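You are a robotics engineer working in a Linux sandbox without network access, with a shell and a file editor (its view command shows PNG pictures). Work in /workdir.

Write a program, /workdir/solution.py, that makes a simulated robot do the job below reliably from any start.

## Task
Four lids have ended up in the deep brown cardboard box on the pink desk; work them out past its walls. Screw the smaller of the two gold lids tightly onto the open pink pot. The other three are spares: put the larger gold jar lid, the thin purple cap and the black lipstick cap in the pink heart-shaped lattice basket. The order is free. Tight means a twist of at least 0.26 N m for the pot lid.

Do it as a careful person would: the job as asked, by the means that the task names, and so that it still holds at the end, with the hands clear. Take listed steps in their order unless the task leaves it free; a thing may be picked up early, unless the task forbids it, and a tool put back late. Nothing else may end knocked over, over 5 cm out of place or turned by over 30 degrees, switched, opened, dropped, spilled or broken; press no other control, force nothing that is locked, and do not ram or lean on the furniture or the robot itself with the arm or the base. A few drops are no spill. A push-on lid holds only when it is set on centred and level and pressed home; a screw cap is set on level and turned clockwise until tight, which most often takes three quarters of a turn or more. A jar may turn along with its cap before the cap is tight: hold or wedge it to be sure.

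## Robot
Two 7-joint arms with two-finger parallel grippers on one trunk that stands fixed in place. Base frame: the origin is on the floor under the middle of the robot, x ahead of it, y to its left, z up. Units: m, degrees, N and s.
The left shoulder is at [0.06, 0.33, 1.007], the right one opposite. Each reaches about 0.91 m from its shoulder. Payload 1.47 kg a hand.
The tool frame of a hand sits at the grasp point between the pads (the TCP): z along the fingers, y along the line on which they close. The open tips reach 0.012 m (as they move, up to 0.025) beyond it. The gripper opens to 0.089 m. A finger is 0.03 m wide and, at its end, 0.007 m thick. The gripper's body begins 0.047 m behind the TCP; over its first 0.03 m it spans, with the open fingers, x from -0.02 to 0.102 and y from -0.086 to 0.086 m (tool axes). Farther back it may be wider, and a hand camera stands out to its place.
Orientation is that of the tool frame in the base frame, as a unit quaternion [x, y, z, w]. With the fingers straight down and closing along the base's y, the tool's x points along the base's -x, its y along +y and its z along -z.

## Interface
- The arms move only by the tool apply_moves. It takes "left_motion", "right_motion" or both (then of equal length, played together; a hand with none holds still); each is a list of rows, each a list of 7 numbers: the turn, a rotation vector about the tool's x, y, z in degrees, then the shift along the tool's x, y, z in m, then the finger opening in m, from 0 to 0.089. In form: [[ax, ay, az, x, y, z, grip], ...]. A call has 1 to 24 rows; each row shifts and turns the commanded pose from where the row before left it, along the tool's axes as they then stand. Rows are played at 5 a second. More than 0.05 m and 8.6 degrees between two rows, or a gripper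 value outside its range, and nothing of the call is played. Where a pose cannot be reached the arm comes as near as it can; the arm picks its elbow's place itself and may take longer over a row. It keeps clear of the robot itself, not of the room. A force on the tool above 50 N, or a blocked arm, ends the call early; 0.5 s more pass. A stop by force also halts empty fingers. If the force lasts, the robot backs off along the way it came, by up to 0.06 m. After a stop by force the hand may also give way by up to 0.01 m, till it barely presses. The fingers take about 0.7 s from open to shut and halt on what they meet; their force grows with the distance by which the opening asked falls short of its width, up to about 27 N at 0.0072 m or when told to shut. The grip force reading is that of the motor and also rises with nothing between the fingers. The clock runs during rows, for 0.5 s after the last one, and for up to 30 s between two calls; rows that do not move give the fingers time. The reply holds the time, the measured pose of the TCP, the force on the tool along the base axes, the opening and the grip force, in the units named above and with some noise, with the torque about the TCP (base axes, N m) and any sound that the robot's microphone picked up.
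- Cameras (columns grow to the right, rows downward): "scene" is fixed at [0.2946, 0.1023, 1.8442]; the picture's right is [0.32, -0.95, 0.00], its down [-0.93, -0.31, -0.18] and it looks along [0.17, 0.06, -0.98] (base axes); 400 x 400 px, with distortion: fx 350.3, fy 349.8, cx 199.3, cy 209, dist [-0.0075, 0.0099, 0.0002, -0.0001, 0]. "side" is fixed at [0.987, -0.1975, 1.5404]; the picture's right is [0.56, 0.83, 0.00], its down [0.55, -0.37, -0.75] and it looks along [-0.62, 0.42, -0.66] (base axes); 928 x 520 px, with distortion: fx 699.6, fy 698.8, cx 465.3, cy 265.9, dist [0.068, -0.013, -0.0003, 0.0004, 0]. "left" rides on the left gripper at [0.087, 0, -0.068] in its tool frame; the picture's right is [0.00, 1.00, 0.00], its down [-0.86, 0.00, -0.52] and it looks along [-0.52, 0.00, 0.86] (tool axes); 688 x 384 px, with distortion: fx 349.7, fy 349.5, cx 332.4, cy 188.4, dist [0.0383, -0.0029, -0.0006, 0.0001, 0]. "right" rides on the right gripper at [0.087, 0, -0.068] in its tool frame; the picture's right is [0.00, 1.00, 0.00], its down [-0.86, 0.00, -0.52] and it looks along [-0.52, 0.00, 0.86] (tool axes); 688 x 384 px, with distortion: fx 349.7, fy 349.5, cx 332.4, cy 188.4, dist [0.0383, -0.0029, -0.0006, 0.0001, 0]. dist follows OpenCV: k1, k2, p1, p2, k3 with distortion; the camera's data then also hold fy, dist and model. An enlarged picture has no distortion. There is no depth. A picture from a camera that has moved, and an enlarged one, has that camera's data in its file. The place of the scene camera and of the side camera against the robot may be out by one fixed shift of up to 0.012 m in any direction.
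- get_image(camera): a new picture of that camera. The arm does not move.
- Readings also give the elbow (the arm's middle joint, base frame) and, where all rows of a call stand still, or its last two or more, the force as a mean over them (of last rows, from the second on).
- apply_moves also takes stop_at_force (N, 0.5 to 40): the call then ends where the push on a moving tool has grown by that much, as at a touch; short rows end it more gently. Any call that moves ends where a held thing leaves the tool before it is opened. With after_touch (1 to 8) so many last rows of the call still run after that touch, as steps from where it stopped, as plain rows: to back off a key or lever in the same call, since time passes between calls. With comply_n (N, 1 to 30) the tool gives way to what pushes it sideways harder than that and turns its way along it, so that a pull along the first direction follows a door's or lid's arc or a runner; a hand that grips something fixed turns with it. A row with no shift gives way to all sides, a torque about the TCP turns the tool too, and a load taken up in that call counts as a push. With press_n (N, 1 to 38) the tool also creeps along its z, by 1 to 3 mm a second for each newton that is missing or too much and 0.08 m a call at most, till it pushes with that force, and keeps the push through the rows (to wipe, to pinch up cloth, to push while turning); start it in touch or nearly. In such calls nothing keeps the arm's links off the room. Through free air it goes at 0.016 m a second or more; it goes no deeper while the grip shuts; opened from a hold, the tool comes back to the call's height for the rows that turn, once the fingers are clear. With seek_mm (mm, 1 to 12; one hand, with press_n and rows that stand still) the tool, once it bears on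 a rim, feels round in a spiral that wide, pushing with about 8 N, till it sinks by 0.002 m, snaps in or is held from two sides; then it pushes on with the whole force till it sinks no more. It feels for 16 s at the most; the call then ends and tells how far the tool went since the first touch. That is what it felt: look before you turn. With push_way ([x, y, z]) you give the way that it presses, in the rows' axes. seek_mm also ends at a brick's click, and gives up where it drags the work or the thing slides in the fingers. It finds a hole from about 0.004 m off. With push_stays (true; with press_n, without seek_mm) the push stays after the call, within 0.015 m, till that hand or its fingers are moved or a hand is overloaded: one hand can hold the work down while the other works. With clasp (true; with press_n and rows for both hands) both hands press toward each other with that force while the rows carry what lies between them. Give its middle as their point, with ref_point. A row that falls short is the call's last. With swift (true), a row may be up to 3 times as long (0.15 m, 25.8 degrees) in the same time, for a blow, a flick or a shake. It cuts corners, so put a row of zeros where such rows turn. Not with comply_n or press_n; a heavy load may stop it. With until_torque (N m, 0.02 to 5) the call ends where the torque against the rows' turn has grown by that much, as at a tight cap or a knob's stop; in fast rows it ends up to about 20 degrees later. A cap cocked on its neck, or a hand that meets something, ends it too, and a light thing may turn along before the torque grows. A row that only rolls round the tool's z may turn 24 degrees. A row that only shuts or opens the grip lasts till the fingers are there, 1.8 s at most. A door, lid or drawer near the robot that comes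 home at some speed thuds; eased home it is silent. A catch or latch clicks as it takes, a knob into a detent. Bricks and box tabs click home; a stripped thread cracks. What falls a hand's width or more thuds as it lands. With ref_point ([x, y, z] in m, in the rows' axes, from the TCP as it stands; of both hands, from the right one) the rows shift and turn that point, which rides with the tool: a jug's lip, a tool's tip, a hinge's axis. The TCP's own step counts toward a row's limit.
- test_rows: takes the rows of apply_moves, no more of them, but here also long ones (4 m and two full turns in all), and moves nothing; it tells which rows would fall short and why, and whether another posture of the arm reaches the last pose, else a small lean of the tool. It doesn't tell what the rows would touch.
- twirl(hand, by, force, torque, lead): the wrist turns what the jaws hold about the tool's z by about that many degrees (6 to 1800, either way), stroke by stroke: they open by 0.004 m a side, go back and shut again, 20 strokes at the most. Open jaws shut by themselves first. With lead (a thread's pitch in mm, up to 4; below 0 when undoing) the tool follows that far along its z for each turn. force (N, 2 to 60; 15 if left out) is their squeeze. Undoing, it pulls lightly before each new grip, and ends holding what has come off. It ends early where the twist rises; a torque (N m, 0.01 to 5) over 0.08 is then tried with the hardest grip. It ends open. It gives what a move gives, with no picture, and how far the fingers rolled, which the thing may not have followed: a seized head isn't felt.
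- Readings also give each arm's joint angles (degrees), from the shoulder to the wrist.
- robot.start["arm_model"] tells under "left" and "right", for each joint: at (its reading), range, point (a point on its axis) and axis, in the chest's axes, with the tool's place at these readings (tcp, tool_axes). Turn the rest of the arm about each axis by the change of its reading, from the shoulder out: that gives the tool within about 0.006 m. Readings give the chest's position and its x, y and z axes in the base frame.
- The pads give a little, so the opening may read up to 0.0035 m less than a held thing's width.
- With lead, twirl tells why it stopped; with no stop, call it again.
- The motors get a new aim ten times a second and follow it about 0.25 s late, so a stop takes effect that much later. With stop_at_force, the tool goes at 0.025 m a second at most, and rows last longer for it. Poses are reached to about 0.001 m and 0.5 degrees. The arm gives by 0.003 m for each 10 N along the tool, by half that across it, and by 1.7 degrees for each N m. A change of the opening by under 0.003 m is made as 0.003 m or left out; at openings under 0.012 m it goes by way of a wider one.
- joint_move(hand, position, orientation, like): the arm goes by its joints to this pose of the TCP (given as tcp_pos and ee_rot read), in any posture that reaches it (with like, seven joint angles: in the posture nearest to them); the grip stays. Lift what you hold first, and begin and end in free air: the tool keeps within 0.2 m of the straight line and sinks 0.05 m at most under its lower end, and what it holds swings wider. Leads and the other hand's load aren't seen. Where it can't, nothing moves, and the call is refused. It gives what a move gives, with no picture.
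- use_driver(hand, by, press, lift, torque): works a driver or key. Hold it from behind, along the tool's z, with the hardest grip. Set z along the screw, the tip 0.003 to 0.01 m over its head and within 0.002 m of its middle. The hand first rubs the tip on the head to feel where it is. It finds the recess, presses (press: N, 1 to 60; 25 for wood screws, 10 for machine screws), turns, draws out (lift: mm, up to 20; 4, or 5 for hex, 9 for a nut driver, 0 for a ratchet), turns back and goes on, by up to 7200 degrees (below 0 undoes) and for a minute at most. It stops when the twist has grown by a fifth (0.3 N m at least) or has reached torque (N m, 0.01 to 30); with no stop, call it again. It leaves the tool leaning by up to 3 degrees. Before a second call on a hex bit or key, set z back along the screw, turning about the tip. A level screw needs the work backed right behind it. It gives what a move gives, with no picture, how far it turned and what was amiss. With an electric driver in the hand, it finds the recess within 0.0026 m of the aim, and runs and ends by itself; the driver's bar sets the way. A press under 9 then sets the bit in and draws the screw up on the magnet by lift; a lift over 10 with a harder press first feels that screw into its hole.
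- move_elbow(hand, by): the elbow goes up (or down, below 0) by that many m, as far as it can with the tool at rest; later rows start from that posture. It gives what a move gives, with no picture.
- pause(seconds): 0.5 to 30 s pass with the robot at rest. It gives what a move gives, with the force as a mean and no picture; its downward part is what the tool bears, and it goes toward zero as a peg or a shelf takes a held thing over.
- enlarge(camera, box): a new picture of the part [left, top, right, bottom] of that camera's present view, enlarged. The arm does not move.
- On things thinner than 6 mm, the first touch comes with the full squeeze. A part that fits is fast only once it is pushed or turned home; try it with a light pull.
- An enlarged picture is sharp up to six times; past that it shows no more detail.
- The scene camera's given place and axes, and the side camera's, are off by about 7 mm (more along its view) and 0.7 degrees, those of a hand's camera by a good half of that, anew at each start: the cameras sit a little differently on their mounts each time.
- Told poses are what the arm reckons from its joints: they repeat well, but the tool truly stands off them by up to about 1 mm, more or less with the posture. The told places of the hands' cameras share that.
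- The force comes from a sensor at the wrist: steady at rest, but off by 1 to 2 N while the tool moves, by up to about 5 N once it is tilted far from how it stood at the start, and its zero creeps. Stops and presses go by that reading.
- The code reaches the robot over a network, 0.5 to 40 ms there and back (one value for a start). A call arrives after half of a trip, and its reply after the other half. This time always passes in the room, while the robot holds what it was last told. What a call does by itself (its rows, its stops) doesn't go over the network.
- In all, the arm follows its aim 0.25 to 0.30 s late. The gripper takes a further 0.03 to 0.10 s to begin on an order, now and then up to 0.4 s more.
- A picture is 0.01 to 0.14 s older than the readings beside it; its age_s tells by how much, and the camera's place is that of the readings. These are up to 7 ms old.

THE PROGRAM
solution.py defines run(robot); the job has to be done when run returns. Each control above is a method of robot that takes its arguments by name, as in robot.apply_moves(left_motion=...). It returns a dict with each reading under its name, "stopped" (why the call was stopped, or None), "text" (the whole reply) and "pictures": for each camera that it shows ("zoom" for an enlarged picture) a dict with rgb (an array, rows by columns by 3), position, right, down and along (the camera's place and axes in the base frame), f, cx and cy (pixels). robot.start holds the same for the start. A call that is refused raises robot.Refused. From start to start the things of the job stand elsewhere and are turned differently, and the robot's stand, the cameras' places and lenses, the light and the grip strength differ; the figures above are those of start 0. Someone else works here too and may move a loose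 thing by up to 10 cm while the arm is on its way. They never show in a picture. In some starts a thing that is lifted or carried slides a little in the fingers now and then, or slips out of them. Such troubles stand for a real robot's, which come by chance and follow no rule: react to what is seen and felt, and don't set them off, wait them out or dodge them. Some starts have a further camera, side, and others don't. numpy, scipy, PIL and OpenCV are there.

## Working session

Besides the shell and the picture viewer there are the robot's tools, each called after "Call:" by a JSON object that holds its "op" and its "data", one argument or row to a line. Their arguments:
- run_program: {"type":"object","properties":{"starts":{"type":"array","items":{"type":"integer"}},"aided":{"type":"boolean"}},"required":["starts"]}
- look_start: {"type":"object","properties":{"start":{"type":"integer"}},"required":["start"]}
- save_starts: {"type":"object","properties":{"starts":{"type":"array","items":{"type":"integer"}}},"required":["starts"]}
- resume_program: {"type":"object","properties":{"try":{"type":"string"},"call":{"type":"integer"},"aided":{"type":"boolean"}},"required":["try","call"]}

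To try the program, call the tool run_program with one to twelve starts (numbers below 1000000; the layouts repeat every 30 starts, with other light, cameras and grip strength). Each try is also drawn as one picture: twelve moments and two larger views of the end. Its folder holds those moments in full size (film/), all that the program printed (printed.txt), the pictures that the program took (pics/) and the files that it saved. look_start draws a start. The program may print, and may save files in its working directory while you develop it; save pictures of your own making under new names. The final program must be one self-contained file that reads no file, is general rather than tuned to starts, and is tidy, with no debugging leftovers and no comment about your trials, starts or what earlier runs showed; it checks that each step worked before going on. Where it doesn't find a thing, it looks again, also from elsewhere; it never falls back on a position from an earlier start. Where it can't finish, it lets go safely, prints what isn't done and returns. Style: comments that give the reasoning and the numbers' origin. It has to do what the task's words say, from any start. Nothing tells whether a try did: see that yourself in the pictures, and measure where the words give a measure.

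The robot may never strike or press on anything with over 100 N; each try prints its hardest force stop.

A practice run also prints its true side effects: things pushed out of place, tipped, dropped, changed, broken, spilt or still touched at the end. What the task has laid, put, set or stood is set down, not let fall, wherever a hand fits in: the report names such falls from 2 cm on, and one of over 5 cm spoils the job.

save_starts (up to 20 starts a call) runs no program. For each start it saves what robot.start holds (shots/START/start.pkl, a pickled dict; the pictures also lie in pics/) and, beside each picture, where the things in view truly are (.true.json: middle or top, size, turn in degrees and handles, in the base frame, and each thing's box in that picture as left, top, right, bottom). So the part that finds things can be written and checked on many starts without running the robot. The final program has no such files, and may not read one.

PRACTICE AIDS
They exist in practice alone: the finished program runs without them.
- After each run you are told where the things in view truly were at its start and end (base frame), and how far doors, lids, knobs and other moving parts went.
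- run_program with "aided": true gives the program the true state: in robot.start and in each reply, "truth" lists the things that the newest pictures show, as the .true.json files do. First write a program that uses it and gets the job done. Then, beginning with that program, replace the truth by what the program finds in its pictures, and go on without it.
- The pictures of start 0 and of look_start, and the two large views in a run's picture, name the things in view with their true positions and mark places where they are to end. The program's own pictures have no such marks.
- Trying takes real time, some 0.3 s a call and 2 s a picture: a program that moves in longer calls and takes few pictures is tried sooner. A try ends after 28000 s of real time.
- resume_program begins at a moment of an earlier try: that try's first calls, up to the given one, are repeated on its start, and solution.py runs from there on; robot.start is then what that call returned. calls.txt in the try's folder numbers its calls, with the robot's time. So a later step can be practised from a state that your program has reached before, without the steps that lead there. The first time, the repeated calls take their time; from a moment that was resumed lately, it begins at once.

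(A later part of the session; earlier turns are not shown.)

```bash
cd /workdir; ls; ls runs | tail -20; ls runs/044_start100; cat runs/044_start100/printed.txt | head -50; wc -l runs/044_start100/calls.txt; cmp solution.py dev/final_a.py
```

```text
dev
pics
runs
shots
solution.py
start0
041_start3
041_start5
041_start7
042_start83
043_start0
043_start2
043_start3
043_start9
044_start100
044_start101
044_start102
044_start103
044_start104
044_start93
044_start94
044_start95
044_start96
044_start97
044_start98
044_start99
calls.txt
film
film.png
pics
printed.txt
solution.py
screw the lid onto the pot: stopped in row 4 (left hand): the arm was blocked (forearm on something outside); the commanded pose is now the measured one
screw the lid onto the pot: stopped in row 4 (left hand): the arm was blocked (forearm on something outside); the commanded pose is now the measured one
screw the lid onto the pot: stopped in row 4 (left hand): the arm was blocked (forearm on something outside); the commanded pose is now the measured one
screw the lid onto the pot: stopped in row 4 (left hand): the arm was blocked; the commanded pose is now the measured one
screw the lid onto the pot: stopped in row 4 (left hand): the arm was blocked (forearm on something outside); the commanded pose is now the measured one
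screw the lid onto the pot: stopped in row 4 (left hand): the arm was blocked (forearm on something outside); the commanded pose is now the measured one
screw the lid onto the pot: stopped in row 3 (left hand): the arm was blocked (forearm on something outside); the commanded pose is now the measured one
screw the lid onto the pot: stopped in row 3 (left hand): the arm was blocked (forearm on something outside); the commanded pose is now the measured one
NOT DONE: screw the lid onto the pot
559 runs/044_start100/calls.txt
```

```bash
cd /workdir; cat dev/src/40_arm.py
```

```text
# ---------------------------------------------------------------------------- one arm

MAX_ROWS = 24
TOUCH = 3.0  # N: just over the 1 to 2 N by which the force reading is off while the tool moves
# The hand camera in the tool frame: its place, and its right, down and viewing axes as columns.
CAMERA_PLACE = np.array([0.087, 0.0, -0.068])
CAMERA_AXES = np.array([[0.0, -0.856, -0.517], [1.0, 0.0, 0.0], [0.0, -0.517, 0.856]])


class Setback(Exception):
    """A step did not work out. The hands are made safe, and it is tried again from a new look."""


class Impasse(Setback):
    """Trying again would not help."""


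@dataclass
class Hold:
    """A thing in the fingers, with its centre and its axes in the tool frame."""

    thing: Cylinder
    offset: np.ndarray
    axes: np.ndarray
    width: float
    origin: tuple = None  # the tool pose at which it was taken

    def shape(self):
        return self.offset + self.thing.surface() @ self.axes.T


def blend(start, goal, spin, step, step_degrees):
    """Poses along a straight line. The tool's z swings over directly, which keeps the wrist within reach,
    while the hand spins round it by `spin`, which may be the long way."""
    (pos_a, rot_a), (pos_b, rot_b) = start, goal
    swing = swing_between(rot_a, rot_b)
    angle = np.hypot(spin, np.degrees(np.linalg.norm(swing)))
    count = int(max(np.linalg.norm(pos_b - pos_a) / step, angle / step_degrees)) + 1
    return [(pos_a + s * (pos_b - pos_a), Rotation.from_rotvec(s * swing).as_matrix() @ rot_a @ turn(Z, s * spin))
            for s in np.arange(1, count + 1) / count]


class Arm:
    def __init__(self, robot, readings, name):
        self.robot, self.readings, self.name = robot, readings, name
        model = robot.start["arm_model"][name]
        joints, along = np.array(model["point"]), np.array(model["tool_axes"][2])
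        self.shoulder = joints[0] + robot.start["chest position"]
        self.span = np.linalg.norm(joints[3] - joints[0]) + np.linalg.norm(joints[5] - joints[3])
        self.wrist_back = (model["tcp"] - joints[5]) @ along
        self.wrist_aside = np.linalg.norm(np.cross(model["tcp"] - joints[5], along))
        self.roll_sign = np.sign(model["axis"][6] @ along)
        self.grip = FULL_OPENING
        self.hold = None
        self.mount, self.cast = np.zeros(6), None  # its camera's errors of place and of colour
        self.failed = []  # tool poses that proved blocked or out of reach

    def read(self, what):
        return np.array(self.readings[f"{self.name}_{what}"])

    @property
    def pos(self):
        return self.read("tcp_pos")

    @property
    def rot(self):
        return Rotation.from_quat(self.read("ee_rot")).as_matrix()

    def stretch(self, pos, rot):
        """By how much a tool pose takes the arm nearer than 2 cm to its full length."""
        along = rot[..., 2]
        wrist = pos - self.wrist_back * along - self.shoulder
        needed = np.hypot(np.linalg.norm(np.cross(wrist, along), axis=-1) - self.wrist_aside, (wrist * along).sum(-1))
        return np.maximum(needed - self.span + 0.02, 0)

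    def reaches(self, point):
        """Whether the upright hand can take something there."""
        return self.stretch(point + 0.02 * Z, FINGERS_DOWN) < 0.015

    def above(self, pos, rot, height):
        """The place at this height over a tool pose, drawn in toward the shoulder if it is out of reach."""
        high = at_height(pos, max(height, pos[2]))
        return high - 1.2 * self.stretch(high, rot) * heading(bearing(high - self.shoulder))

    def strain(self, pos, rot):
        """What speaks against a tool pose: a stretched arm, a last joint near its end, a like pose that has failed."""
        stretch, roll = self.stretch(pos, rot), self.roll(pos, rot)
        strain = (25 * stretch**2 + 10 * np.maximum(stretch - 0.012, 0)
                  + 0.00002 * np.maximum(np.abs(roll) - 110, 0) + 0.0002 * np.maximum(roll - 180, 0))
        for old_pos, old_rot in self.failed:
            strain = strain + 0.01 * (apart(pos, old_pos) < 0.02) * np.maximum(1 - angle_between(rot, old_rot) / 30, 0)
        return strain

    def rows(self, poses):
        rows = []
        for (pos_a, rot_a), (pos_b, rot_b) in zip([(self.pos, self.rot)] + poses, poses):
            spin = Rotation.from_matrix(rot_a.T @ rot_b).as_rotvec(degrees=True)
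            rows.append([*spin.tolist(), *(rot_a.T @ (pos_b - pos_a)).tolist(), float(self.grip)])
        return rows

    def still(self, count):
        return [[0.0] * 6 + [float(self.grip)]] * count

    def play(self, rows, **options):
        """Tells whether a stop that was asked for ended the rows; any other stop is a setback."""
        for first in range(0, len(rows), MAX_ROWS):
            motion = {self.name + "_motion": rows[first:first + MAX_ROWS]}
            self.readings.update(self.robot.apply_moves(**motion, **options))
            self.check_hold()
            if "asked" in (self.readings["stopped"] or ""):
                return True
            if self.readings["stopped"]:
                raise Setback(self.readings["stopped"])
        return False

    def grips(self, width):
        """The pads give by up to 3.5 mm."""
        return -0.005 < self.read("gripper_width") - width < 0.003

    def check_hold(self):
        if self.hold:
            thing = self.hold.thing
            thing.centre = self.pos + self.rot @ self.hold.offset
            if not self.grips(self.hold.width):
                self.hold, thing.upturned, thing.may_lean = None, None, thing.flat
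                raise Setback(f"the {thing.name} slipped out of the fingers")

    def load(self):
        """The downward pull on the hand at rest. The mean over a second is steady to 0.05 N, one reading to 0.3 N."""
        self.play(self.still(6))
        return -self.read("mean force")[2]

        self.grip, self.hold = opening, None
        self.play(self.still(3))

    def glide(self, pos, rot=None, step=0.03, **options):
        """A short straight move."""
        rot = self.rot if rot is None else rot
        poses = blend((self.pos, self.rot), (pos, rot), spin_between(self.rot, rot), step, 8.0)
        return self.play(self.rows(poses) + self.still(2), **options)

    def roll(self, pos, rot):
        """About what the last joint reads at a pose: 0 with the camera on the hand's far side."""
        return 25 + wrap(self.roll_sign * (bearing(pos - self.shoulder) - bearing(rot[..., 1]) - 90) - 25)

    def legs(self, stops):
        """(start, goal, spin) for each stop. Past 150 degrees either way the arm spares its last joint by
        swinging the elbow: inward at the upper end, outward and into the room at the lower one. So each
        turn goes the way round that keeps the joint between -155 and 205 degrees."""
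        start, joint = (self.pos, self.rot), self.read("joint angles")[6]
        legs, roll = [], joint + wrap(self.roll(*start) - joint)
        for goal in stops:
            spin, new_roll = spin_between(start[1], goal[1]), self.roll(*goal)
            sweep = wrap(bearing(goal[0] - self.shoulder) - bearing(start[0] - self.shoulder))
            if abs(spin) > 1:
                spin += 360 * round((self.roll_sign * (new_roll - roll) - sweep - spin) / 360)
            legs.append((start, goal, spin))
            start, roll = goal, roll + self.roll_sign * (sweep + spin)
        return legs

    def raise_elbow(self):
        self.readings.update(self.robot.move_elbow(hand=self.name, by=0.15))

    def travel(self, pos, rot, height, then=()):
        """Go up to `height`, over and down to a pose, if the arm can also go on from there to the poses `then`.
        Tells whether it could."""
        elbow = self.read("elbow") - self.shoulder
        outward = elbow @ heading(bearing(self.pos - self.shoulder) + 90) * np.sign(self.shoulder[1])
        if outward > 0.1 or elbow[2] < 0.05:  # turns of the hand let the elbow drift
            self.raise_elbow()
        stops = [(self.above(self.pos, self.rot, height), self.rot)] if self.pos[2] < height - 0.003 else []
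        stops += [(self.above(pos, rot, height), rot)] * bool(pos[2] < height - 0.003) + [(pos, rot)]
        legs = self.legs(stops + list(then))
        trial = self.rows([pose for leg in legs for pose in blend(*leg, 1.0, 60.0)])
        if self.robot.test_rows(**{self.name + "_motion": trial}).get(self.name + " hand would fall short"):
            return False
        self.play(self.rows([pose for leg in legs[:len(stops)] for pose in blend(*leg, 0.04, 8.0)]) + self.still(1))
        return np.linalg.norm(self.pos - pos) < 0.006

    def park(self):
        """High in front of its own shoulder, where it is out of the other arm's way and off the desk."""
        place = self.shoulder + [0.28, 0.0, 0.19]
        if np.linalg.norm(self.pos - place) > 0.01:
            self.travel(place, hand_rotation(180), self.shoulder[2])

    def look(self):
        """A picture without the parts that the fingers and what they hold cover."""
        picture = Picture(self.robot.get_image(camera=self.name)["pictures"][self.name], self.cast).correct(self.mount)
        finger = finger_shape(round(float(self.read("gripper_width")), 3))
        for shape in [finger, finger * [1, -1, 1]] + ([self.hold.shape()] if self.hold else []):
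            picture.hide(self.pos + shape @ self.rot.T)
        return picture

    def view(self, target, distance, height, side=0.0, slant=0.0):
        """A picture with the target in its middle, or None if that is out of reach. The camera rides on the
        hand's far side, which leans the wrist toward the robot; for a far target it leans further.
        A load hides the picture's lower half, so then the target is put in the middle of the upper one."""
        out = bearing(target - self.shoulder)
        for back in (0, 10, 20, 30, 40):
            axes = turn(heading(out - 90), back) @ turn(Z, out + side) @ turn(Y, slant) @ np.c_[-Y, -X, -Z]
            rot = Rotation.from_matrix(axes @ turn(X, -14 * bool(self.hold)) @ CAMERA_AXES.T).as_matrix()
            pos = target - distance * axes[:, 2] - rot @ CAMERA_PLACE
            pos[2] = max(pos[2], height - 0.02)
            if self.strain(pos, rot) < 0.015 and self.travel(pos, rot, height):
                return self.look()
        return None
```

```bash
cd /workdir; cat dev/src/60_job.py
```

```text
# ---------------------------------------------------------------------------- the job

TRIES = 4           # at a step in one round; a step that fails is tried again after the others
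ROUNDS = 2
ENOUGH_ROOM = 0.006
RAISED = 0.025      # a thing may lie this high on top of another
GRIP_HEIGHT = 0.0145  # of the TCP over the pot lid's middle: the pads cover its side and stay off the pot
POT_HANGS = 0.7     # N: half of what the pot weighs
SNUG = 0.15         # N m: five times the torque reading's noise
TIGHT = 0.26
TWIST_ERROR = 0.04  # N m by which the reading can be off
TWIST_AIM = TIGHT + 3 * TWIST_ERROR


def stroke_place(pot, over):
    """Where the TCP is while the fingers turn the lid on the standing pot; `over` is the one of the two last seen."""
    return at_height(over.centre, pot.top + GRIP_HEIGHT)


class Job:
    def __init__(self, robot):
        self.desk = Desk(robot)
        self.turned = 0.0  # degrees by which the lid has been screwed on
        self.twisted = 0.0  # N m with which the last stroke ended
        self.box_place = None  # where the box stood at first

    @property
    def tight(self):
        return self.twisted > TIGHT + TWIST_ERROR

    def begin(self):
        self.desk.survey()
        self.box_place = self.desk.box.centre

    def go(self, arm, pos, rot, then=None):
        box, height = self.desk.box, self.desk.clear_height
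        if arm.hold and box.inset(arm.pos) > 0:  # just over the walls: a load that slips has less far to fall
            height = box.top + 0.02 + np.linalg.norm(arm.hold.shape(), axis=1).max()
        if not arm.travel(pos, rot, height, [] if then is None else [(then, rot)]):
            arm.failed.append((pos if then is None else then, rot))
            raise Setback(f"the {arm.name} arm cannot take up the planned pose")

    def hover(self, arm, thing, planner):
        """Stop above the planned pose for a last look; plan anew as long as something turns out to have moved."""
        desk, confirmed = self.desk, False
        desk.other(arm).park()
        for _ in range(4):
            plan, before = planner(), (thing.centre, thing.axes)
            if plan.room < -0.002:
                raise Setback(f"the hand has no room at the {thing.name}")
            far_from_box = desk.box.inset(thing.centre) < -0.13  # that is where the taller things stand
            height = desk.clear_height if far_from_box else max(desk.level + 0.14, plan.pos[2] + 0.06)
            self.go(arm, arm.above(plan.pos, plan.rot, height), plan.rot, then=plan.pos)
            if desk.see(arm.look(), thing, thing.centre, 0.12) and np.linalg.norm(thing.centre - before[0]) < 0.006:
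                plan.pos = plan.pos + at_height(thing.centre - before[0], 0)
                return plan
            if confirmed:  # it shows from above, but a wall or a finger hides it from here
                thing.centre, thing.axes = before
                return plan
            desk.locate(arm, thing)
            confirmed = np.linalg.norm(thing.centre - before[0]) < 0.004
        raise Setback(f"the {thing.name} is not where it was seen")

    def feel_down(self, arm, pos, rot, depth):
        """Lower the hand gently to `depth` under a pose. Gives the height over the pose at which it touched."""
        touched = arm.glide(pos + 0.012 * Z, rot, stop_at_force=TOUCH)
        if touched or arm.glide(pos - depth * Z, rot, step=0.002, stop_at_force=TOUCH):
            return arm.pos[2] - pos[2]
        return None

    def slide(self, arm, thing, leans):
        """Draw a thing off the walls with the shut fingertips on its top. That lays a tilted lid flat, and it
        tells which way up a flat one lies."""
        desk = self.desk
        if apart(desk.box.centre, self.box_place) > 0.03:
            raise Impasse("the box goes along with what is drawn over its floor")

        def planner():
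            if thing.tilted:
                return plan_flattening(arm, thing, desk.round(thing))
            way = plan_grasp(arm, thing, desk.round(thing), leans, SLACK).way
            if not thing.low:  # a standing cap rocks back after a short stroke; a long one drags or topples it
                way = unit(way) * thing.length
            return (plan_roll if thing.lying else plan_slide)(arm, thing, way, desk.round(thing))

        plan = self.hover(arm, thing, planner)
        arm.set_grip(0.0)
        height = self.feel_down(arm, plan.pos, plan.rot, 0.006 if thing.lying else 0.02)  # 0.02: into a hollow
        # An early touch may be a wall, which must not be dragged, unless the hand had room to spare.
        if height is None or height > (RAISED if plan.room > ENOUGH_ROOM else 0.006):
            arm.failed.append((plan.pos, plan.rot))
            raise Setback(f"the fingertips did not come down on the {thing.name}")
        if thing.flat and not thing.tilted:
            thing.upturned = height < -thing.length / 2
            if not thing.upturned:
                desk.felt(thing, height)
        press = {"press_n": 6 if thing.flat else 3, "push_way": (-plan.rot[2]).tolist()}
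        arm.play(arm.still(3), **press)
        arm.glide(arm.pos + plan.way, step=0.005, **press)
        thing.centre = thing.centre + at_height(plan.way, 0) * (SLIDE_SHARE if thing.flat else 0.5)
        self.withdraw(arm)

    def withdraw(self, arm):
        if arm.pos[2] < self.desk.level + 0.13:
            arm.glide(at_height(arm.pos, self.desk.level + 0.14))
        if arm.hold is None and arm.grip < FULL_OPENING:
            arm.set_grip(FULL_OPENING)

    def pick(self, arm, thing, leans):
        desk = self.desk

        def planner(slack=0.0):
            return plan_grasp(arm, thing, desk.round(thing), leans, slack)

        for _ in range(6):
            gap = planner().room
            must_slide = thing.tilted or thing is desk.pot_lid and thing.upturned is None
            if not must_slide and (gap > (ENOUGH_ROOM if thing.low else 0) or planner(SLACK).room < gap + 0.002):
                break
            self.slide(arm, thing, leans)
            desk.locate(arm, thing)
        plan = self.hover(arm, thing, planner)
        arm.set_grip(opening_for(plan.width))
        try:
            if thing.low:
                # Touching the floor shows that both fingers are beside the thing. They grow as they shut.
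                rise = FLOOR_GAP + (linkage(plan.width)[1] - linkage(arm.grip)[1]) * -plan.rot[2, 2]
                height = self.feel_down(arm, plan.pos - rise * Z, plan.rot, 0.006)
                if height is None or height > RAISED:
                    raise Setback(f"the fingers did not get down beside the {thing.name}")
                desk.felt(thing, height)
                arm.glide(plan.pos + height * Z, plan.rot)
            elif self.feel_down(arm, plan.pos, plan.rot, 0) is not None:
                raise Setback(f"the fingers did not get down beside the {thing.name}")
            self.take(arm, thing, plan.width)
        except Setback:
            arm.failed.append((plan.pos, plan.rot))
            thing.axes = None
            raise
        self.withdraw(arm)

    def take(self, arm, thing, width):
        arm.set_grip(0.0)
        axes, thing.axes = thing.axes, None
        if not arm.grips(width):
            arm.set_grip(opening_for(width))
            raise Setback(f"the fingers missed the {thing.name}")
        thing.may_lean = False
        offset = (thing.centre - arm.pos) @ arm.rot * [1, 0, 1]  # the pads centre it between them
        arm.hold = Hold(thing, offset, arm.rot.T @ axes, width, (arm.pos, arm.rot))

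    def let_go(self, arm):
        hold = arm.hold
        arm.set_grip(release_opening(hold.width))
        self.desk.settle(hold.thing, arm.rot @ hold.axes)
        self.withdraw(arm)

    def set_aside(self, arm):
        """Set the held thing down on the desk where both arms can reach it."""
        plan = plan_setting_down(arm, self.desk.bare_place(), self.desk.known())
        arm.hold.origin = (plan.pos, plan.rot)
        self.put_back(arm)

    def stow(self, thing):
        """Done once a picture shows the thing in the basket."""
        desk, basket = self.desk, self.desk.basket
        if basket.axes is None:
            desk.locate(desk.basket_arm, basket)
        arm = desk.basket_arm
        desk.locate(arm if thing.centre is None or arm.reaches(thing.centre) else desk.nearest(thing.centre), thing)
        if desk.in_basket(thing.centre):
            return
        if not arm.reaches(thing.centre) and desk.other(arm).reaches(thing.centre):
            self.pick(desk.other(arm), thing, (0, 0, 35) if thing.flat else (-30, 0, 35))
            self.set_aside(desk.other(arm))
            desk.locate(arm, thing)
        # To reach a far basket the hand leans back. It takes a cap with that much lean, to set it down upright;
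        # the lid has to hang steeper then, since the leaning hand takes up more of the basket's width.
        back = np.degrees(arm.stretch(basket.centre + 0.08 * Z, FINGERS_DOWN) / arm.wrist_back)
        self.pick(arm, thing, np.array([-2, 0, 8]) + LID_TILT + 0.6 * back if thing.flat else (-30, -back, 35))
        # It may stop a little early, having slid down in the fingers; much earlier, something is in the way.
        for allowed in (0.018, 0.018, 0.04):
            plan = self.hover(arm, basket, lambda: plan_stowing(arm, basket, desk.known(basket)))
            arm.glide(at_height(plan.pos, desk.level + 0.21), plan.rot)
            self.feel_down(arm, plan.pos, plan.rot, 0.015)
            if arm.pos[2] < plan.pos[2] + allowed:
                break
            arm.failed.append((plan.pos, plan.rot))
        else:
            raise Setback(f"the {thing.name} did not go down into the basket")
        self.let_go(arm)
        # Let go between the walls, it can only be in the basket, even if the lattice hides it.
        if desk.revisit(arm, thing) and not desk.in_basket(thing.centre):
            raise Setback(f"the {thing.name} is not in the basket")

    def turn_over(self, giver):
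        """Pass the held lid to the other hand, which comes from the opposite side with its fingers crosswise.
        That is done over the box, which would catch it."""
        desk, hold, taker = self.desk, giver.hold, self.desk.other(giver)
        place = at_height(desk.box.centre, desk.clear_height)
        # A roll of 135 degrees each sets the fingers crosswise, with both last joints near the middle of their range.
        giving, taking = (hand_rotation(90 * np.sign(arm.shoulder[1]), 90) @ turn(Z, 135) for arm in (giver, taker))
        pos = place - taking @ (hold.offset * Z)
        self.go(giver, place - giving @ hold.offset, giving)
        try:
            taker.set_grip(opening_for(hold.width))
            self.go(taker, pos - 0.06 * taking[:, 2], taking, then=pos)
            if taker.glide(pos, taking, stop_at_force=TOUCH):
                raise Setback("the other hand did not get round the lid")
            giver.check_hold()
            hold.thing.axes = giving @ hold.axes
            self.take(taker, hold.thing, hold.width)
            taker.hold.origin, hold.thing.upturned = hold.origin, False
        finally:
            free = giver if taker.hold else taker
            free.set_grip(FULL_OPENING)
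            free.glide(free.pos - 0.08 * free.rot[:, 2])
            free.park()

    def seat_lid(self, arm):
        """Set the held lid over the neck. It has 2 mm of play there; further off, one side of it stops on the
        rim, and the wrist's torque tells which side and so which way it has to go."""
        desk, pot, lid = self.desk, self.desk.pot, self.desk.pot_lid
        plan = self.hover(arm, pot, lambda: plan_stroke(arm, lid, stroke_place(pot, pot), desk.known(pot)))
        pos = at_height(pot.centre, pot.top - SEAT_DEPTH + lid.length / 2) - plan.rot @ arm.hold.offset
        arm.glide(pos + 0.022 * Z, plan.rot)
        free_load, free_force, free_torque = arm.load(), arm.read("wrist_force"), arm.read("wrist_torque")
        for _ in range(8):
            if not arm.glide(pos - 0.006 * Z, plan.rot, step=0.003, stop_at_force=TOUCH):
                raise Setback("the lid did not meet the pot")
            arm.play(arm.still(4), press_n=4)
            low = arm.pos
            contact = np.cross(arm.read("wrist_force") - free_force, arm.read("wrist_torque") - free_torque)
            if low[2] > pos[2] + SEAT_DEPTH / 2:
                # A lid that has slid down in the fingers stops early too, but it lifts the pot with it.
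                arm.glide(low + 0.007 * Z, plan.rot)
                if arm.load() < free_load + POT_HANGS:
                    pos = pos + 0.002 * heading(bearing(contact))
                    arm.glide(at_height(pos, arm.pos[2]), plan.rot)
                    continue
                arm.glide(low, plan.rot)
            arm.set_grip(release_opening(lid.width))
            lid.centre, lid.axes = at_height(lid.centre, pot.top), np.eye(3)
            pot.centre, desk.lid_on_pot = at_height(lid.centre, pot.centre[2]), True
            self.turned = self.twisted = 0.0
            return
        lid.upturned = None
        raise Setback("the lid did not drop over the neck")

    def grip_lid(self, arm, plan):
        """Take hold of the lid on the standing pot."""
        lid = self.desk.pot_lid
        arm.set_grip(opening_for(lid.width))
        if self.feel_down(arm, plan.pos, plan.rot, 0) is not None:
            raise Setback("the fingers did not get down beside the pot lid")
        self.take(arm, lid, lid.width)

    def run_down(self, arm):
        """One long stroke on the desk. Pressed down with 8 N the pot stays put against the thread's drag of
        0.04 N m; the stroke ends before the lid is snug, at about 240 degrees."""
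        desk, pot, lid = self.desk, self.desk.pot, self.desk.pot_lid

        def planner():
            return plan_stroke(arm, lid, stroke_place(pot, lid), desk.known(pot, lid))

        plan = planner() if arm.grip < FULL_OPENING else self.hover(arm, lid, planner)
        self.grip_lid(arm, plan)
        start = arm.read("joint angles")[6]
        stroke = [[0, 0, 10, 0, 0, 0, 0]] * min(max(plan.way // 10, 2), 20)
        arm.play(arm.still(2) + stroke + arm.still(1), press_n=8, until_torque=SNUG)
        self.turned += max(abs(arm.read("joint angles")[6] - start), 1)
        self.let_go(arm)

    def stand_by(self, holder, holding):
        """Bring the holding hand in line with its pose, clear of the other hand. Turning it lets the elbow drift
        toward the trunk, so that is done well ahead of the shoulder, where the arm is less folded."""
        pos = holding.pos - 0.15 * holding.rot[:, 2]
        ahead = np.array([max(pos[0], holder.shoulder[0] + 0.4), pos[1], self.desk.clear_height])
        holder.set_grip(opening_for(self.desk.pot.width))
        try:
            for place in (ahead, pos):
                self.go(holder, place, holding.rot)
                holder.raise_elbow()
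        except Setback:
            holder.failed.append((holding.pos, holding.rot))
            raise

    def hold_pot(self, holder, holding):
        holder.glide(holding.pos - 0.04 * holding.rot[:, 2], holding.rot)
        touched = holder.glide(holding.pos, holding.rot, stop_at_force=TOUCH + 1)
        if not touched and np.linalg.norm(holder.pos - holding.pos) < 0.004:
            holder.set_grip(0.0)
        if not holder.grips(self.desk.pot.width):
            holder.failed.append((holding.pos, holding.rot))
            raise Setback("the holding hand did not get round the pot")

    def tighten(self):
        """The desk cannot hold the pot against the last twist, so the other hand does."""
        desk, pot, lid = self.desk, self.desk.pot, self.desk.pot_lid

        def planner(arm):
            return plan_tightening(arm, desk.other(arm), pot, stroke_place(pot, lid), desk.known(pot, lid))

        # The holder's elbow goes low and wide, so by choice it is the arm on the side without the basket.
        turner = desk.basket_arm
        if not turner.reaches(pot.centre + 0.12 * Z) or planner(turner).room < 0.002:
            turner = desk.other(turner)
        holder = desk.other(turner)
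        plan = self.hover(turner, lid, lambda: planner(turner))
        lifted, holding = plan.way
        free_load = turner.load()
        self.grip_lid(turner, plan)
        self.stand_by(holder, holding)
        turner.glide(plan.pos + 0.012 * Z, plan.rot)
        if turner.load() < free_load + POT_HANGS:
            holder.park()
            self.turned, desk.lid_on_pot, lid.upturned = 0.0, False, None
            self.set_aside(turner)
            raise Setback("the thread has not taken")
        turner.glide(plan.pos + LIFT * Z, plan.rot)
        turner.glide(lifted.pos, lifted.rot)
        try:
            self.hold_pot(holder, holding)
            self.twist(turner, lifted)
        finally:
            holder.set_grip(opening_for(pot.width))
            holder.glide(holding.pos - 0.12 * holding.rot[:, 2], holding.rot)
        self.put_back(turner)
        holder.park()
        if not self.tight:
            raise Setback(f"the twist only reached {self.twisted:.2f} N m")

    def regrip(self, arm, start):
        """Open, go back to the start of the stroke and shut. Gives the wrist's torque with open fingers."""
        hold = arm.hold
        arm.set_grip(release_opening(hold.width))
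        arm.glide(start.pos, start.rot)
        rest = arm.read("wrist_torque")
        arm.set_grip(0.0)
        arm.hold = hold
        arm.check_hold()
        return rest

    def twist(self, arm, start):
        """Turn the lid stroke by stroke until it is snug, then in small steps."""
        rest, twist = self.regrip(arm, start), 0.0
        for _ in range(10):
            if twist < SNUG:
                arm.play([[0, 0, 4, 0, 0, 0, 0]] * int(TWIST_RANGE / 4), until_torque=SNUG)
            while spin_between(start.rot, arm.rot) < TWIST_RANGE - 2 and twist < TWIST_AIM:
                arm.play([[0, 0, 3, 0, 0, 0, 0]] + arm.still(2))
                twist = (rest - arm.read("wrist_torque")) @ start.rot[:, 2]
            self.turned += spin_between(start.rot, arm.rot)
            self.twisted = twist
            rest = self.regrip(arm, start)
            if twist > TWIST_AIM:
                break

    def close_pot(self):
        desk = self.desk
        arm = desk.other(desk.basket_arm)
        desk.locate(arm, desk.pot_lid)
        if not arm.reaches(desk.pot_lid.centre):
            arm = desk.nearest(desk.pot_lid.centre)
        if not desk.lid_on_pot:
            self.pick(arm, desk.pot_lid, (0, 0, 0))
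            if desk.pot_lid.upturned:
                self.turn_over(arm)
                arm = desk.other(arm)
            if desk.pot.axes is None:
                desk.locate(arm, desk.pot)
            self.seat_lid(arm)
        if not self.turned:
            self.run_down(arm)
        if not self.tight:
            self.tighten()
            desk.locate(arm, desk.pot_lid)
        if not desk.lid_on_pot:
            raise Setback("the lid is not on the pot")
        print(f"the pot lid is screwed on with a twist of {self.twisted:.2f} N m")

    def put_back(self, arm):
        pos, rot = arm.hold.origin
        if apart(arm.pos, pos) < 0.06:
            arm.glide(at_height(pos, max(arm.pos[2], pos[2] + LIFT)), rot)
        else:
            self.go(arm, at_height(pos, self.desk.level + 0.14), rot)
        self.feel_down(arm, pos, rot, 0.01)
        self.let_go(arm)

    def make_safe(self):
        """Set down what is held, if possible where it was taken from, and lift the hands."""
        troubles = (Setback, self.desk.robot.Refused)
        for arm in self.desk.arms:
            with contextlib.suppress(*troubles):
                if arm.hold:
                    self.put_back(arm)
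            with contextlib.suppress(*troubles):
                if arm.hold:
                    arm.glide(at_height(arm.pos, self.desk.level), stop_at_force=TOUCH)
                    self.let_go(arm)
            with contextlib.suppress(*troubles):
                self.withdraw(arm)

    def attempt(self, what, step):
        for _ in range(TRIES):
            try:
                step()
                return True
            except Exception as trouble:  # whatever it was, the hands are made safe and the rest of the job goes on
                print(f"{what}: {trouble}")
                self.make_safe()
                if isinstance(trouble, Impasse):
                    break
        return False


def run(robot):
    job = Job(robot)
    desk = job.desk
    # The jar lid goes first, to lie flat in the basket; the purple cap's shaded side could pass for the black cap.
    spares = desk.jar_lid, *desk.caps
    steps = {f"put the {thing.name} in the basket": functools.partial(job.stow, thing) for thing in spares}
    steps["screw the lid onto the pot"] = job.close_pot
    if job.attempt("survey the desk", job.begin):
        for _ in range(ROUNDS):
            steps = {what: step for what, step in steps.items() if not job.attempt(what, step)}
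    for arm in desk.arms:
        job.attempt(f"move the {arm.name} hand clear", arm.park)
    for what in steps:
        print(f"NOT DONE: {what}")
```

```bash
cd /workdir; cat dev/src/30_plan.py; grep -n -i "block" runs/044_start100/calls.txt | cut -c1-250 | head -20
```

```text
# ---------------------------------------------------------------------------- planning
# The hand comes down and goes up vertically and all obstacles stand on the desk, so a plan only
# needs checking at its lowest pose. Each merit counts in metres of room round the hand.

AMPLE = 0.012       # more room than this is no better: the pictures place things to about 2 mm
PAD_HALF = 0.016    # half a finger's width
FLOOR_GAP = 0.003   # left under the shut fingertips
LID_TILT = 32.0     # at this slant the jar lid is 7 mm narrower than the basket, and hangs down to its floor
SLACK = 0.06        # the furthest that a thing is moved to make room round it
SLIDE_SHARE = 0.72  # a lid under the fingertips goes this much of their way
MAX_ROLL = 0.02     # a stroke: should the cap jam, the box is not dragged far
POT_TILT = 28.0     # lets the holding hand reach the pot from the side and still stay above the desk
LIFT = 0.03         # from here up, the fingers on the pot lid can turn beside the box's wall
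TWIST_RANGE = 40.0  # a snug lid is tight within about 20 degrees


@dataclass
class Plan:
    pos: np.ndarray
    rot: np.ndarray
    room: float = AMPLE
    way: object = None  # how the step goes on from there
    width: float = 0.0  # of what comes between the pads


def best_choice(merit, *ranges):
    """The values within their ranges that have the most merit: the best of a crowd breed the next crowd.
    Steps as from one of them to another follow the narrow ridges that tight places make."""
    low, high = np.array(ranges, float).T
    random = np.random.default_rng(0)
    choices = random.uniform(low, high, (1500, len(low)))
    for spread in np.geomspace(0.15, 0.003, 16):
        best = choices[np.argsort(-merit(*choices.T))[:20]]
        steps = np.vstack([random.normal(0, spread, (100, len(low))) * (high - low),
                           0.7 * (random.choice(best, 100) - random.choice(best, 100))])
        choices = np.vstack([best, np.clip(random.choice(best, 200) + steps, low, high)])
    return choices[merit(*choices.T).argmax()]


def room(pos, rot, shape, obstacles):
    """For each tool pose, the smallest gap between the shape's points and the obstacles."""
    points = pos[..., None, :] + shape @ np.swapaxes(rot, -1, -2)
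    gaps = np.full(points.shape[:-1], AMPLE)
    for obstacle in obstacles:
        low = points[..., 2] < obstacle.top + AMPLE
        gaps[low] = np.minimum(gaps[low], obstacle.gap(points[low]))
    return gaps.min(-1)


def worth(gap, needed=0.003):
    """Room that is needed counts five times."""
    return gap - 4 * np.maximum(needed - gap, 0)


def opening_for(width):
    """Little play round a lid, which lies near walls; more round a cap, which a brush would topple."""
    return min(width + (0.024 if width < 0.03 else 0.013), FULL_OPENING)


def release_opening(width):
    return min(width + 0.007, FULL_OPENING)


def pad_point(rot, opening, across, beside=0.0):
    """From the TCP to a point on the fingertips' end."""
    return rotate(rot, linkage(opening)[1] * Z + np.multiply.outer(across, X) + np.multiply.outer(beside, Y))


def low_side(rot, axis):
    """-1 to 1: which way along this tool axis is downhill, if it slopes by 5 degrees or more."""
    return np.clip(-rot[..., 2, axis] / np.sin(np.radians(5)), -1, 1)


def in_line(cap, yaw, by_ends):
    """Of the two yaws at which the fingers shut across a lying cap, or on its ends, the one that `yaw` picks."""
    return bearing(cap.axes[:, 2]) + 180 * np.round(yaw / 180) + 90 * by_ends


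def grasp_pose(thing, width, yaw, lean, aside):
    """The fingers shut level. On a cap they may be set `aside`, to keep off a wall."""
    if thing.lying:
        yaw = in_line(thing, yaw, width == thing.length)
    rot, middle = hand_rotation(yaw, lean), thing.centre + np.multiply.outer(aside, np.ones(3)) * heading(yaw)
    if not thing.low:  # by its top 15 mm, which keeps the hand high at the basket
        return middle + (thing.length / 2 - 0.008) * Z - rot @ ((linkage(width)[1] - 0.007) * Z), rot
    # The pads' lowest corners go almost to the floor, and 3 mm past the line on which they meet the thing.
    pos = middle - pad_point(rot, width, (PAD_HALF - 0.0035) * low_side(rot, 0))
    floor = 2 * thing.centre[2] - thing.top
    pos[..., 2] = floor + FLOOR_GAP - pad_point(rot, width, PAD_HALF * low_side(rot, 0))[..., 2]
    return pos, rot


def cover(cap, width, pos, rot):
    """How far the pads reach over a lying cap's axis, or over the upper half of its ends."""
    if width == cap.length:
        spots = cap.centre + cap.radius / 2 * Z
    else:
        spots = cap.centre + np.outer([-0.3, -0.15, 0, 0.15, 0.3], cap.length * cap.axes[:, 2])
    x, _, z = np.moveaxis((spots - pos[:, None]) @ rot, -1, 0)
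    return np.minimum(PAD_HALF - np.abs(x), linkage(width)[1] - z).max(-1)


def sliding_cost(thing, way, obstacles):
    """What speaks against sliding a thing: the distance, and what it would brush or run into."""
    places = [thing.centre + share * way for share in (0.4, 0.7, 1)]
    gap = np.min([room(place, thing.axes, thing.surface(), obstacles) for place in places], axis=0)
    return 0.05 * np.linalg.norm(way, axis=1) + np.maximum(0.008 - gap, 0) + 5 * np.maximum(-0.002 - gap, 0)


def plan_grasp(arm, thing, obstacles, leans, slack=0.0):
    """`leans` holds the least, the best and the most lean with which the thing can be put down again.
    With `slack` the plan's way tells where to move it first: a lid slides any way, a lying cap only rolls."""
    def shift(x, y):
        return np.multiply.outer(x, np.cross(Z, thing.axes[:, 2])) if thing.lying else np.stack([x, y, 0 * x], -1)

    def gap(width, pos, rot):
        return room(pos, rot, hand_shape(opening_for(width)), obstacles)

    def merit(width, x, y, yaw, lean, aside):
        pos, rot = grasp_pose(thing, width, yaw, lean, aside)
        way = shift(x, y)
        cost = (0.0003 * np.abs(lean - leans[1]) + (0.05 if thing.lying else 0.5) * np.abs(aside)
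                + arm.strain(pos + way, rot))
        if thing.lying:  # across it the hand stays narrower, and goes deeper into the basket
            cost += 10 * np.maximum(0.004 - cover(thing, width, pos, rot), 0) + 0.05 * width
        if slack:
            cost += sliding_cost(thing, way, obstacles)
        return worth(gap(width, pos + way, rot)) - cost

    furthest = 0.0 if thing.flat else 0.03 if thing.lying else 0.01
    ranges = (-slack, slack), (-slack, slack), (-90, 270), leans[::2], (-furthest, furthest)
    choices = [(width, best_choice(functools.partial(merit, width), *ranges))
               for width in [thing.width] + [thing.length] * bool(thing.lying)]
    width, (x, y, *angles) = max(choices, key=lambda choice: merit(choice[0], *choice[1][:, None])[0])
    pos, rot = grasp_pose(thing, width, *angles)
    return Plan(pos + shift(x, y), rot, gap(width, pos + shift(x, y), rot), shift(x, y), width)


def stroke_room(pos, rot, way, obstacles):
    return np.min([room(pos + share * way, rot, hand_shape(0.0), obstacles) for share in (0, 0.5, 1)], axis=0)


def plan_slide(arm, lid, way, obstacles):
    """How to set the shut fingertips' lowest corner on a lid so that they stay on it and clear of the rest."""
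    way = way / SLIDE_SHARE

    def pose(x, y, yaw, lean):
        rot = hand_rotation(yaw, lean)
        contact = at_height(lid.centre, lid.top) + np.stack([x, y, 0 * x], -1)
        return contact - pad_point(rot, 0.0, PAD_HALF * low_side(rot, 0)), rot

    def merit(x, y, yaw, lean):
        pos, rot = pose(x, y, yaw, lean)
        slip = (1 - SLIDE_SHARE) * way
        off_middle = np.maximum(np.hypot(x, y), np.hypot(x + slip[0], y + slip[1]))
        return (worth(stroke_room(pos, rot, way, obstacles)) - 0.0002 * lean - 0.1 * off_middle
                - np.maximum(off_middle - lid.radius + 0.01, 0) - arm.strain(pos, rot) - arm.strain(pos + way, rot))

    pos, rot = pose(*best_choice(merit, (-0.025, 0.025), (-0.025, 0.025), (-90, 270), (0, 35)))
    return Plan(pos, rot, stroke_room(pos, rot, way, obstacles), way)


def plan_flattening(arm, lid, obstacles):
    """A tilted lid is drawn by its highest point away from the nearest wall, so that it slides down or topples."""
    points = lid.centre + lid.surface() @ lid.axes.T
    crest = Cylinder("crest", lid.colour, 0.03, 0.0)
    crest.centre, crest.axes = points[points[:, 2] > lid.top - 0.003].mean(0), np.eye(3)
    ways = np.outer([1, -1], lid.radius * heading(bearing(lid.axes[:, 2])))
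    way = max(ways, key=lambda way: min(obstacle.gap(lid.centre + 1.5 * way) for obstacle in obstacles))
    return plan_slide(arm, crest, way, obstacles)


def plan_roll(arm, cap, way, obstacles):
    """A lying cap grips the card too well to slide, so it is rolled under the shut fingertips' long edge.
    It goes half of their way, and the stroke ends when it has fallen back to their rear corner."""
    def stroke(along, start, yaw, lean, roll):
        yaw = in_line(cap, yaw, True)
        rot = hand_rotation(yaw, lean, roll)
        edge = rot[..., 0] * np.sign(rot[..., 0] @ way)[..., None]
        contact = cap.centre + np.multiply.outer(along, cap.axes[:, 2]) - cap.radius * hand_rotation(yaw, lean)[..., 2]
        pos = contact - start[..., None] * edge - pad_point(rot, 0.0, 0.0, 0.007 * low_side(rot, 1))
        rolled = np.minimum(start + PAD_HALF + 0.002, min(np.linalg.norm(way), MAX_ROLL))
        return pos, rot, rolled[..., None] * (unit(way) + edge)

    def merit(along, start, yaw, lean, roll):
        pos, rot, path = stroke(along, start, yaw, lean, roll)
        gap = stroke_room(pos, rot, path, obstacles)
        return (0.2 * gap - 4 * np.maximum(0.003 - gap, 0) + 0.3 * np.linalg.norm(path, axis=1) - 0.1 * np.abs(along)
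                - 0.02 * np.abs(start) - 0.0001 * (np.abs(lean) + np.abs(roll)) - arm.strain(pos, rot))

    inner = cap.length / 2 - 0.005
    choice = best_choice(merit, (-inner, inner), (0.003 - PAD_HALF, 0.01), (-90, 270), (-22, 22), (-30, 30))
    pos, rot, path = (part[0] for part in stroke(*choice[:, None]))
    return Plan(pos, rot, stroke_room(pos, rot, path, obstacles), path)


def plan_setting_down(arm, place, obstacles):
    """How to set the held thing down at a place on the desk, leaning as it was taken."""
    hold = arm.hold

    def pose(yaw):
        rot = turn(Z, yaw) @ hold.origin[1]
        pos = place - rot @ hold.offset
        pos[..., 2] = place[2] - (hold.shape() @ hold.origin[1][2]).min()
        return pos, rot

    def gap(pos, rot):
        return room(pos, rot, hand_shape(release_opening(hold.width)), obstacles)

    def merit(yaw):
        return gap(*pose(yaw)) - arm.strain(*pose(yaw)) - 1e-6 * np.abs(yaw)

    pos, rot = pose(*best_choice(merit, (-180, 180)))
    return Plan(pos, rot, gap(pos, rot))


def plan_stowing(arm, basket, others):
    """How to set the held thing down in the basket: as low as the hand fits in, and a cap upright."""
    hold = arm.hold
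    # The camera stays on the robot's side, where it has been looking for anything in the way. Tall things may
    # stand behind the basket, so by choice the hand's far side does not reach out past its wall either.
    square = bearing(basket.axes[:, 0])
    square -= 180 * np.round((square - bearing(basket.centre - arm.shoulder)) / 180)
    hand = hand_shape(release_opening(hold.width))

    def pose(x, y, height, yaw, lean, roll):
        rot = hand_rotation(square + yaw, lean, roll)
        pos = basket.centre + np.stack([x, y, 0 * x], -1) @ turn(Z, square).T - rot @ hold.offset
        lowest = (rot[..., 2, :] @ hold.shape().T).min(-1)
        pos[..., 2] = basket.centre[2] + basket.FLOOR + np.maximum(height, 0) - lowest
        return pos, rot

    def gap(pos, rot):
        return np.minimum(room(pos, rot, hand, [basket] + others),
                          room(pos, rot, hold.shape(), [Walls(basket, basket.centre)] + others))

    def merit(x, y, height, yaw, lean, roll):
        pos, rot = pose(x, y, height, yaw, lean, roll)
        if hold.thing.flat:  # toward one end, which leaves the floor at the other for the caps
            fault = 0.3 * np.abs(y - 0.015)
        else:
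            upright = np.abs(rot[:, 2] @ hold.axes[:, 2])
            fault = 0.0 if abs(hold.axes[2, 2]) < 0.7 else 0.0001 * np.degrees(np.arccos(np.minimum(upright, 1)))
        far_side = (pos - basket.centre) @ heading(square) + (heading(square) @ rot @ hand.T).max(-1)
        overhang = np.maximum(far_side - basket.OUTER[0] - 0.005, 0)
        cost = 0.1 * np.maximum(height, 0) + 0.06 * overhang + fault + arm.strain(pos, rot)
        return worth(np.minimum(gap(pos, rot), 0.003), 0.001) - cost

    pos, rot = pose(*best_choice(merit, (-0.03, 0.03), (-0.06, 0.06), (-0.03, 0.04), (-15, 15), (-20, 15), (-12, 12)))
    return Plan(pos, rot, gap(pos, rot))


def plan_stroke(arm, lid, pos, obstacles):
    """The longest clockwise turn of the upright hand at `pos` that its last joint allows and that takes no
    knuckle near the box. Gives the plan for its start and its length in degrees."""
    step = 10
    rots = hand_rotation(bearing(pos - arm.shoulder) - 180 - np.arange(-145, 146, step))
    gaps = room(pos, rots, hand_shape(opening_for(lid.width)), obstacles) - arm.stretch(pos, rots)
    runs, _ = ndimage.label(gaps >= min(0.005, gaps.max() - 0.001))
    free = np.flatnonzero(runs == np.bincount(runs)[1:].argmax() + 1)
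    return Plan(pos, rots[free[0]], gaps[free[0]], step * (len(free) - 1))


def plan_tightening(turner, holder, pot, pos, obstacles):
    """The turner lifts the pot by its lid and leans away; the holder takes its body from the side, camera up.
    Gives the turner's plan on the standing pot; its way holds the plans of both hands in the air."""
    foot = pot.centre - pot.length / 2 * Z
    above_foot = pos[2] - foot[2]
    side = np.sign(holder.shoulder[1] - turner.shoulder[1])
    open_hand, shut_hand = hand_shape(opening_for(pot.width)), hand_shape(pot.width)
    # Far out, the holder's hand is nearly in line with its forearm, and to point it aside winds up the wrist.
    aside_cost = 0.0001 + 0.006 * max(apart(foot, holder.shoulder) - 0.55, 0)

    def poses(toward, camera, back):
        tip_over = turn(heading(toward - 90), POT_TILT)
        axis, out = tip_over @ Z, rotate(tip_over, heading(toward))
        base = foot + 0.025 * Z - np.multiply.outer(back, X)  # low, so that a slip does no harm
        # The holder's pads reach from 4 mm under the foot to 9 mm under the lid, and 7 mm past the pot's axis.
        return ((base + above_foot * axis, tip_over @ hand_rotation(toward + camera)),
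                (base + 0.012 * axis + 0.010 * out, np.stack([axis, np.cross(axis, out), -out], -1)))

    def gap(toward, camera, back, spin):
        (turn_pos, turn_rot), holding = poses(toward, camera, back)
        return np.min([room(pos, hand_rotation(toward + camera + spin), open_hand, obstacles),
                       room(pos + LIFT * Z, hand_rotation(toward + camera + spin / 2), shut_hand, obstacles),
                       room(turn_pos, turn_rot, shut_hand, obstacles),
                       room(turn_pos, turn_rot @ turn(Z, TWIST_RANGE), shut_hand, obstacles),
                       room(*holding, open_hand, obstacles)], axis=0)

    def merit(toward, camera, back, spin):
        turning, (hold_pos, hold_rot) = poses(toward, camera, back)
        # Pointing straight away from its shoulder keeps the holder's elbow up, but its wrist must not come too near.
        cramp = np.maximum(0.33 - apart(hold_pos - holder.wrist_back * hold_rot[..., 2], holder.shoulder), 0)
        least = gap(toward, camera, back, spin)
        return (least - 5 * np.maximum(0.005 - least, 0) - 0.4 * back - 2 * cramp**2 - 0.00002 * np.abs(spin)
                - aside_cost * np.abs(wrap(toward - bearing(holder.shoulder - foot)))
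                - turner.strain(pos + LIFT * Z, hand_rotation(toward + camera + spin))
                - turner.strain(*turning) - holder.strain(hold_pos, hold_rot))

    # All through the twist the turner's camera points away from the holder's to within 55 degrees.
    choice = best_choice(merit, sorted((85 * side, 135 * side)), (TWIST_RANGE - 55, 55), (0, 0.025), (-70, 70))
    toward, camera, _, spin = choice
    return Plan(pos, hand_rotation(toward + camera + spin), gap(*choice), [Plan(*pose) for pose in poses(*choice[:3])])
```

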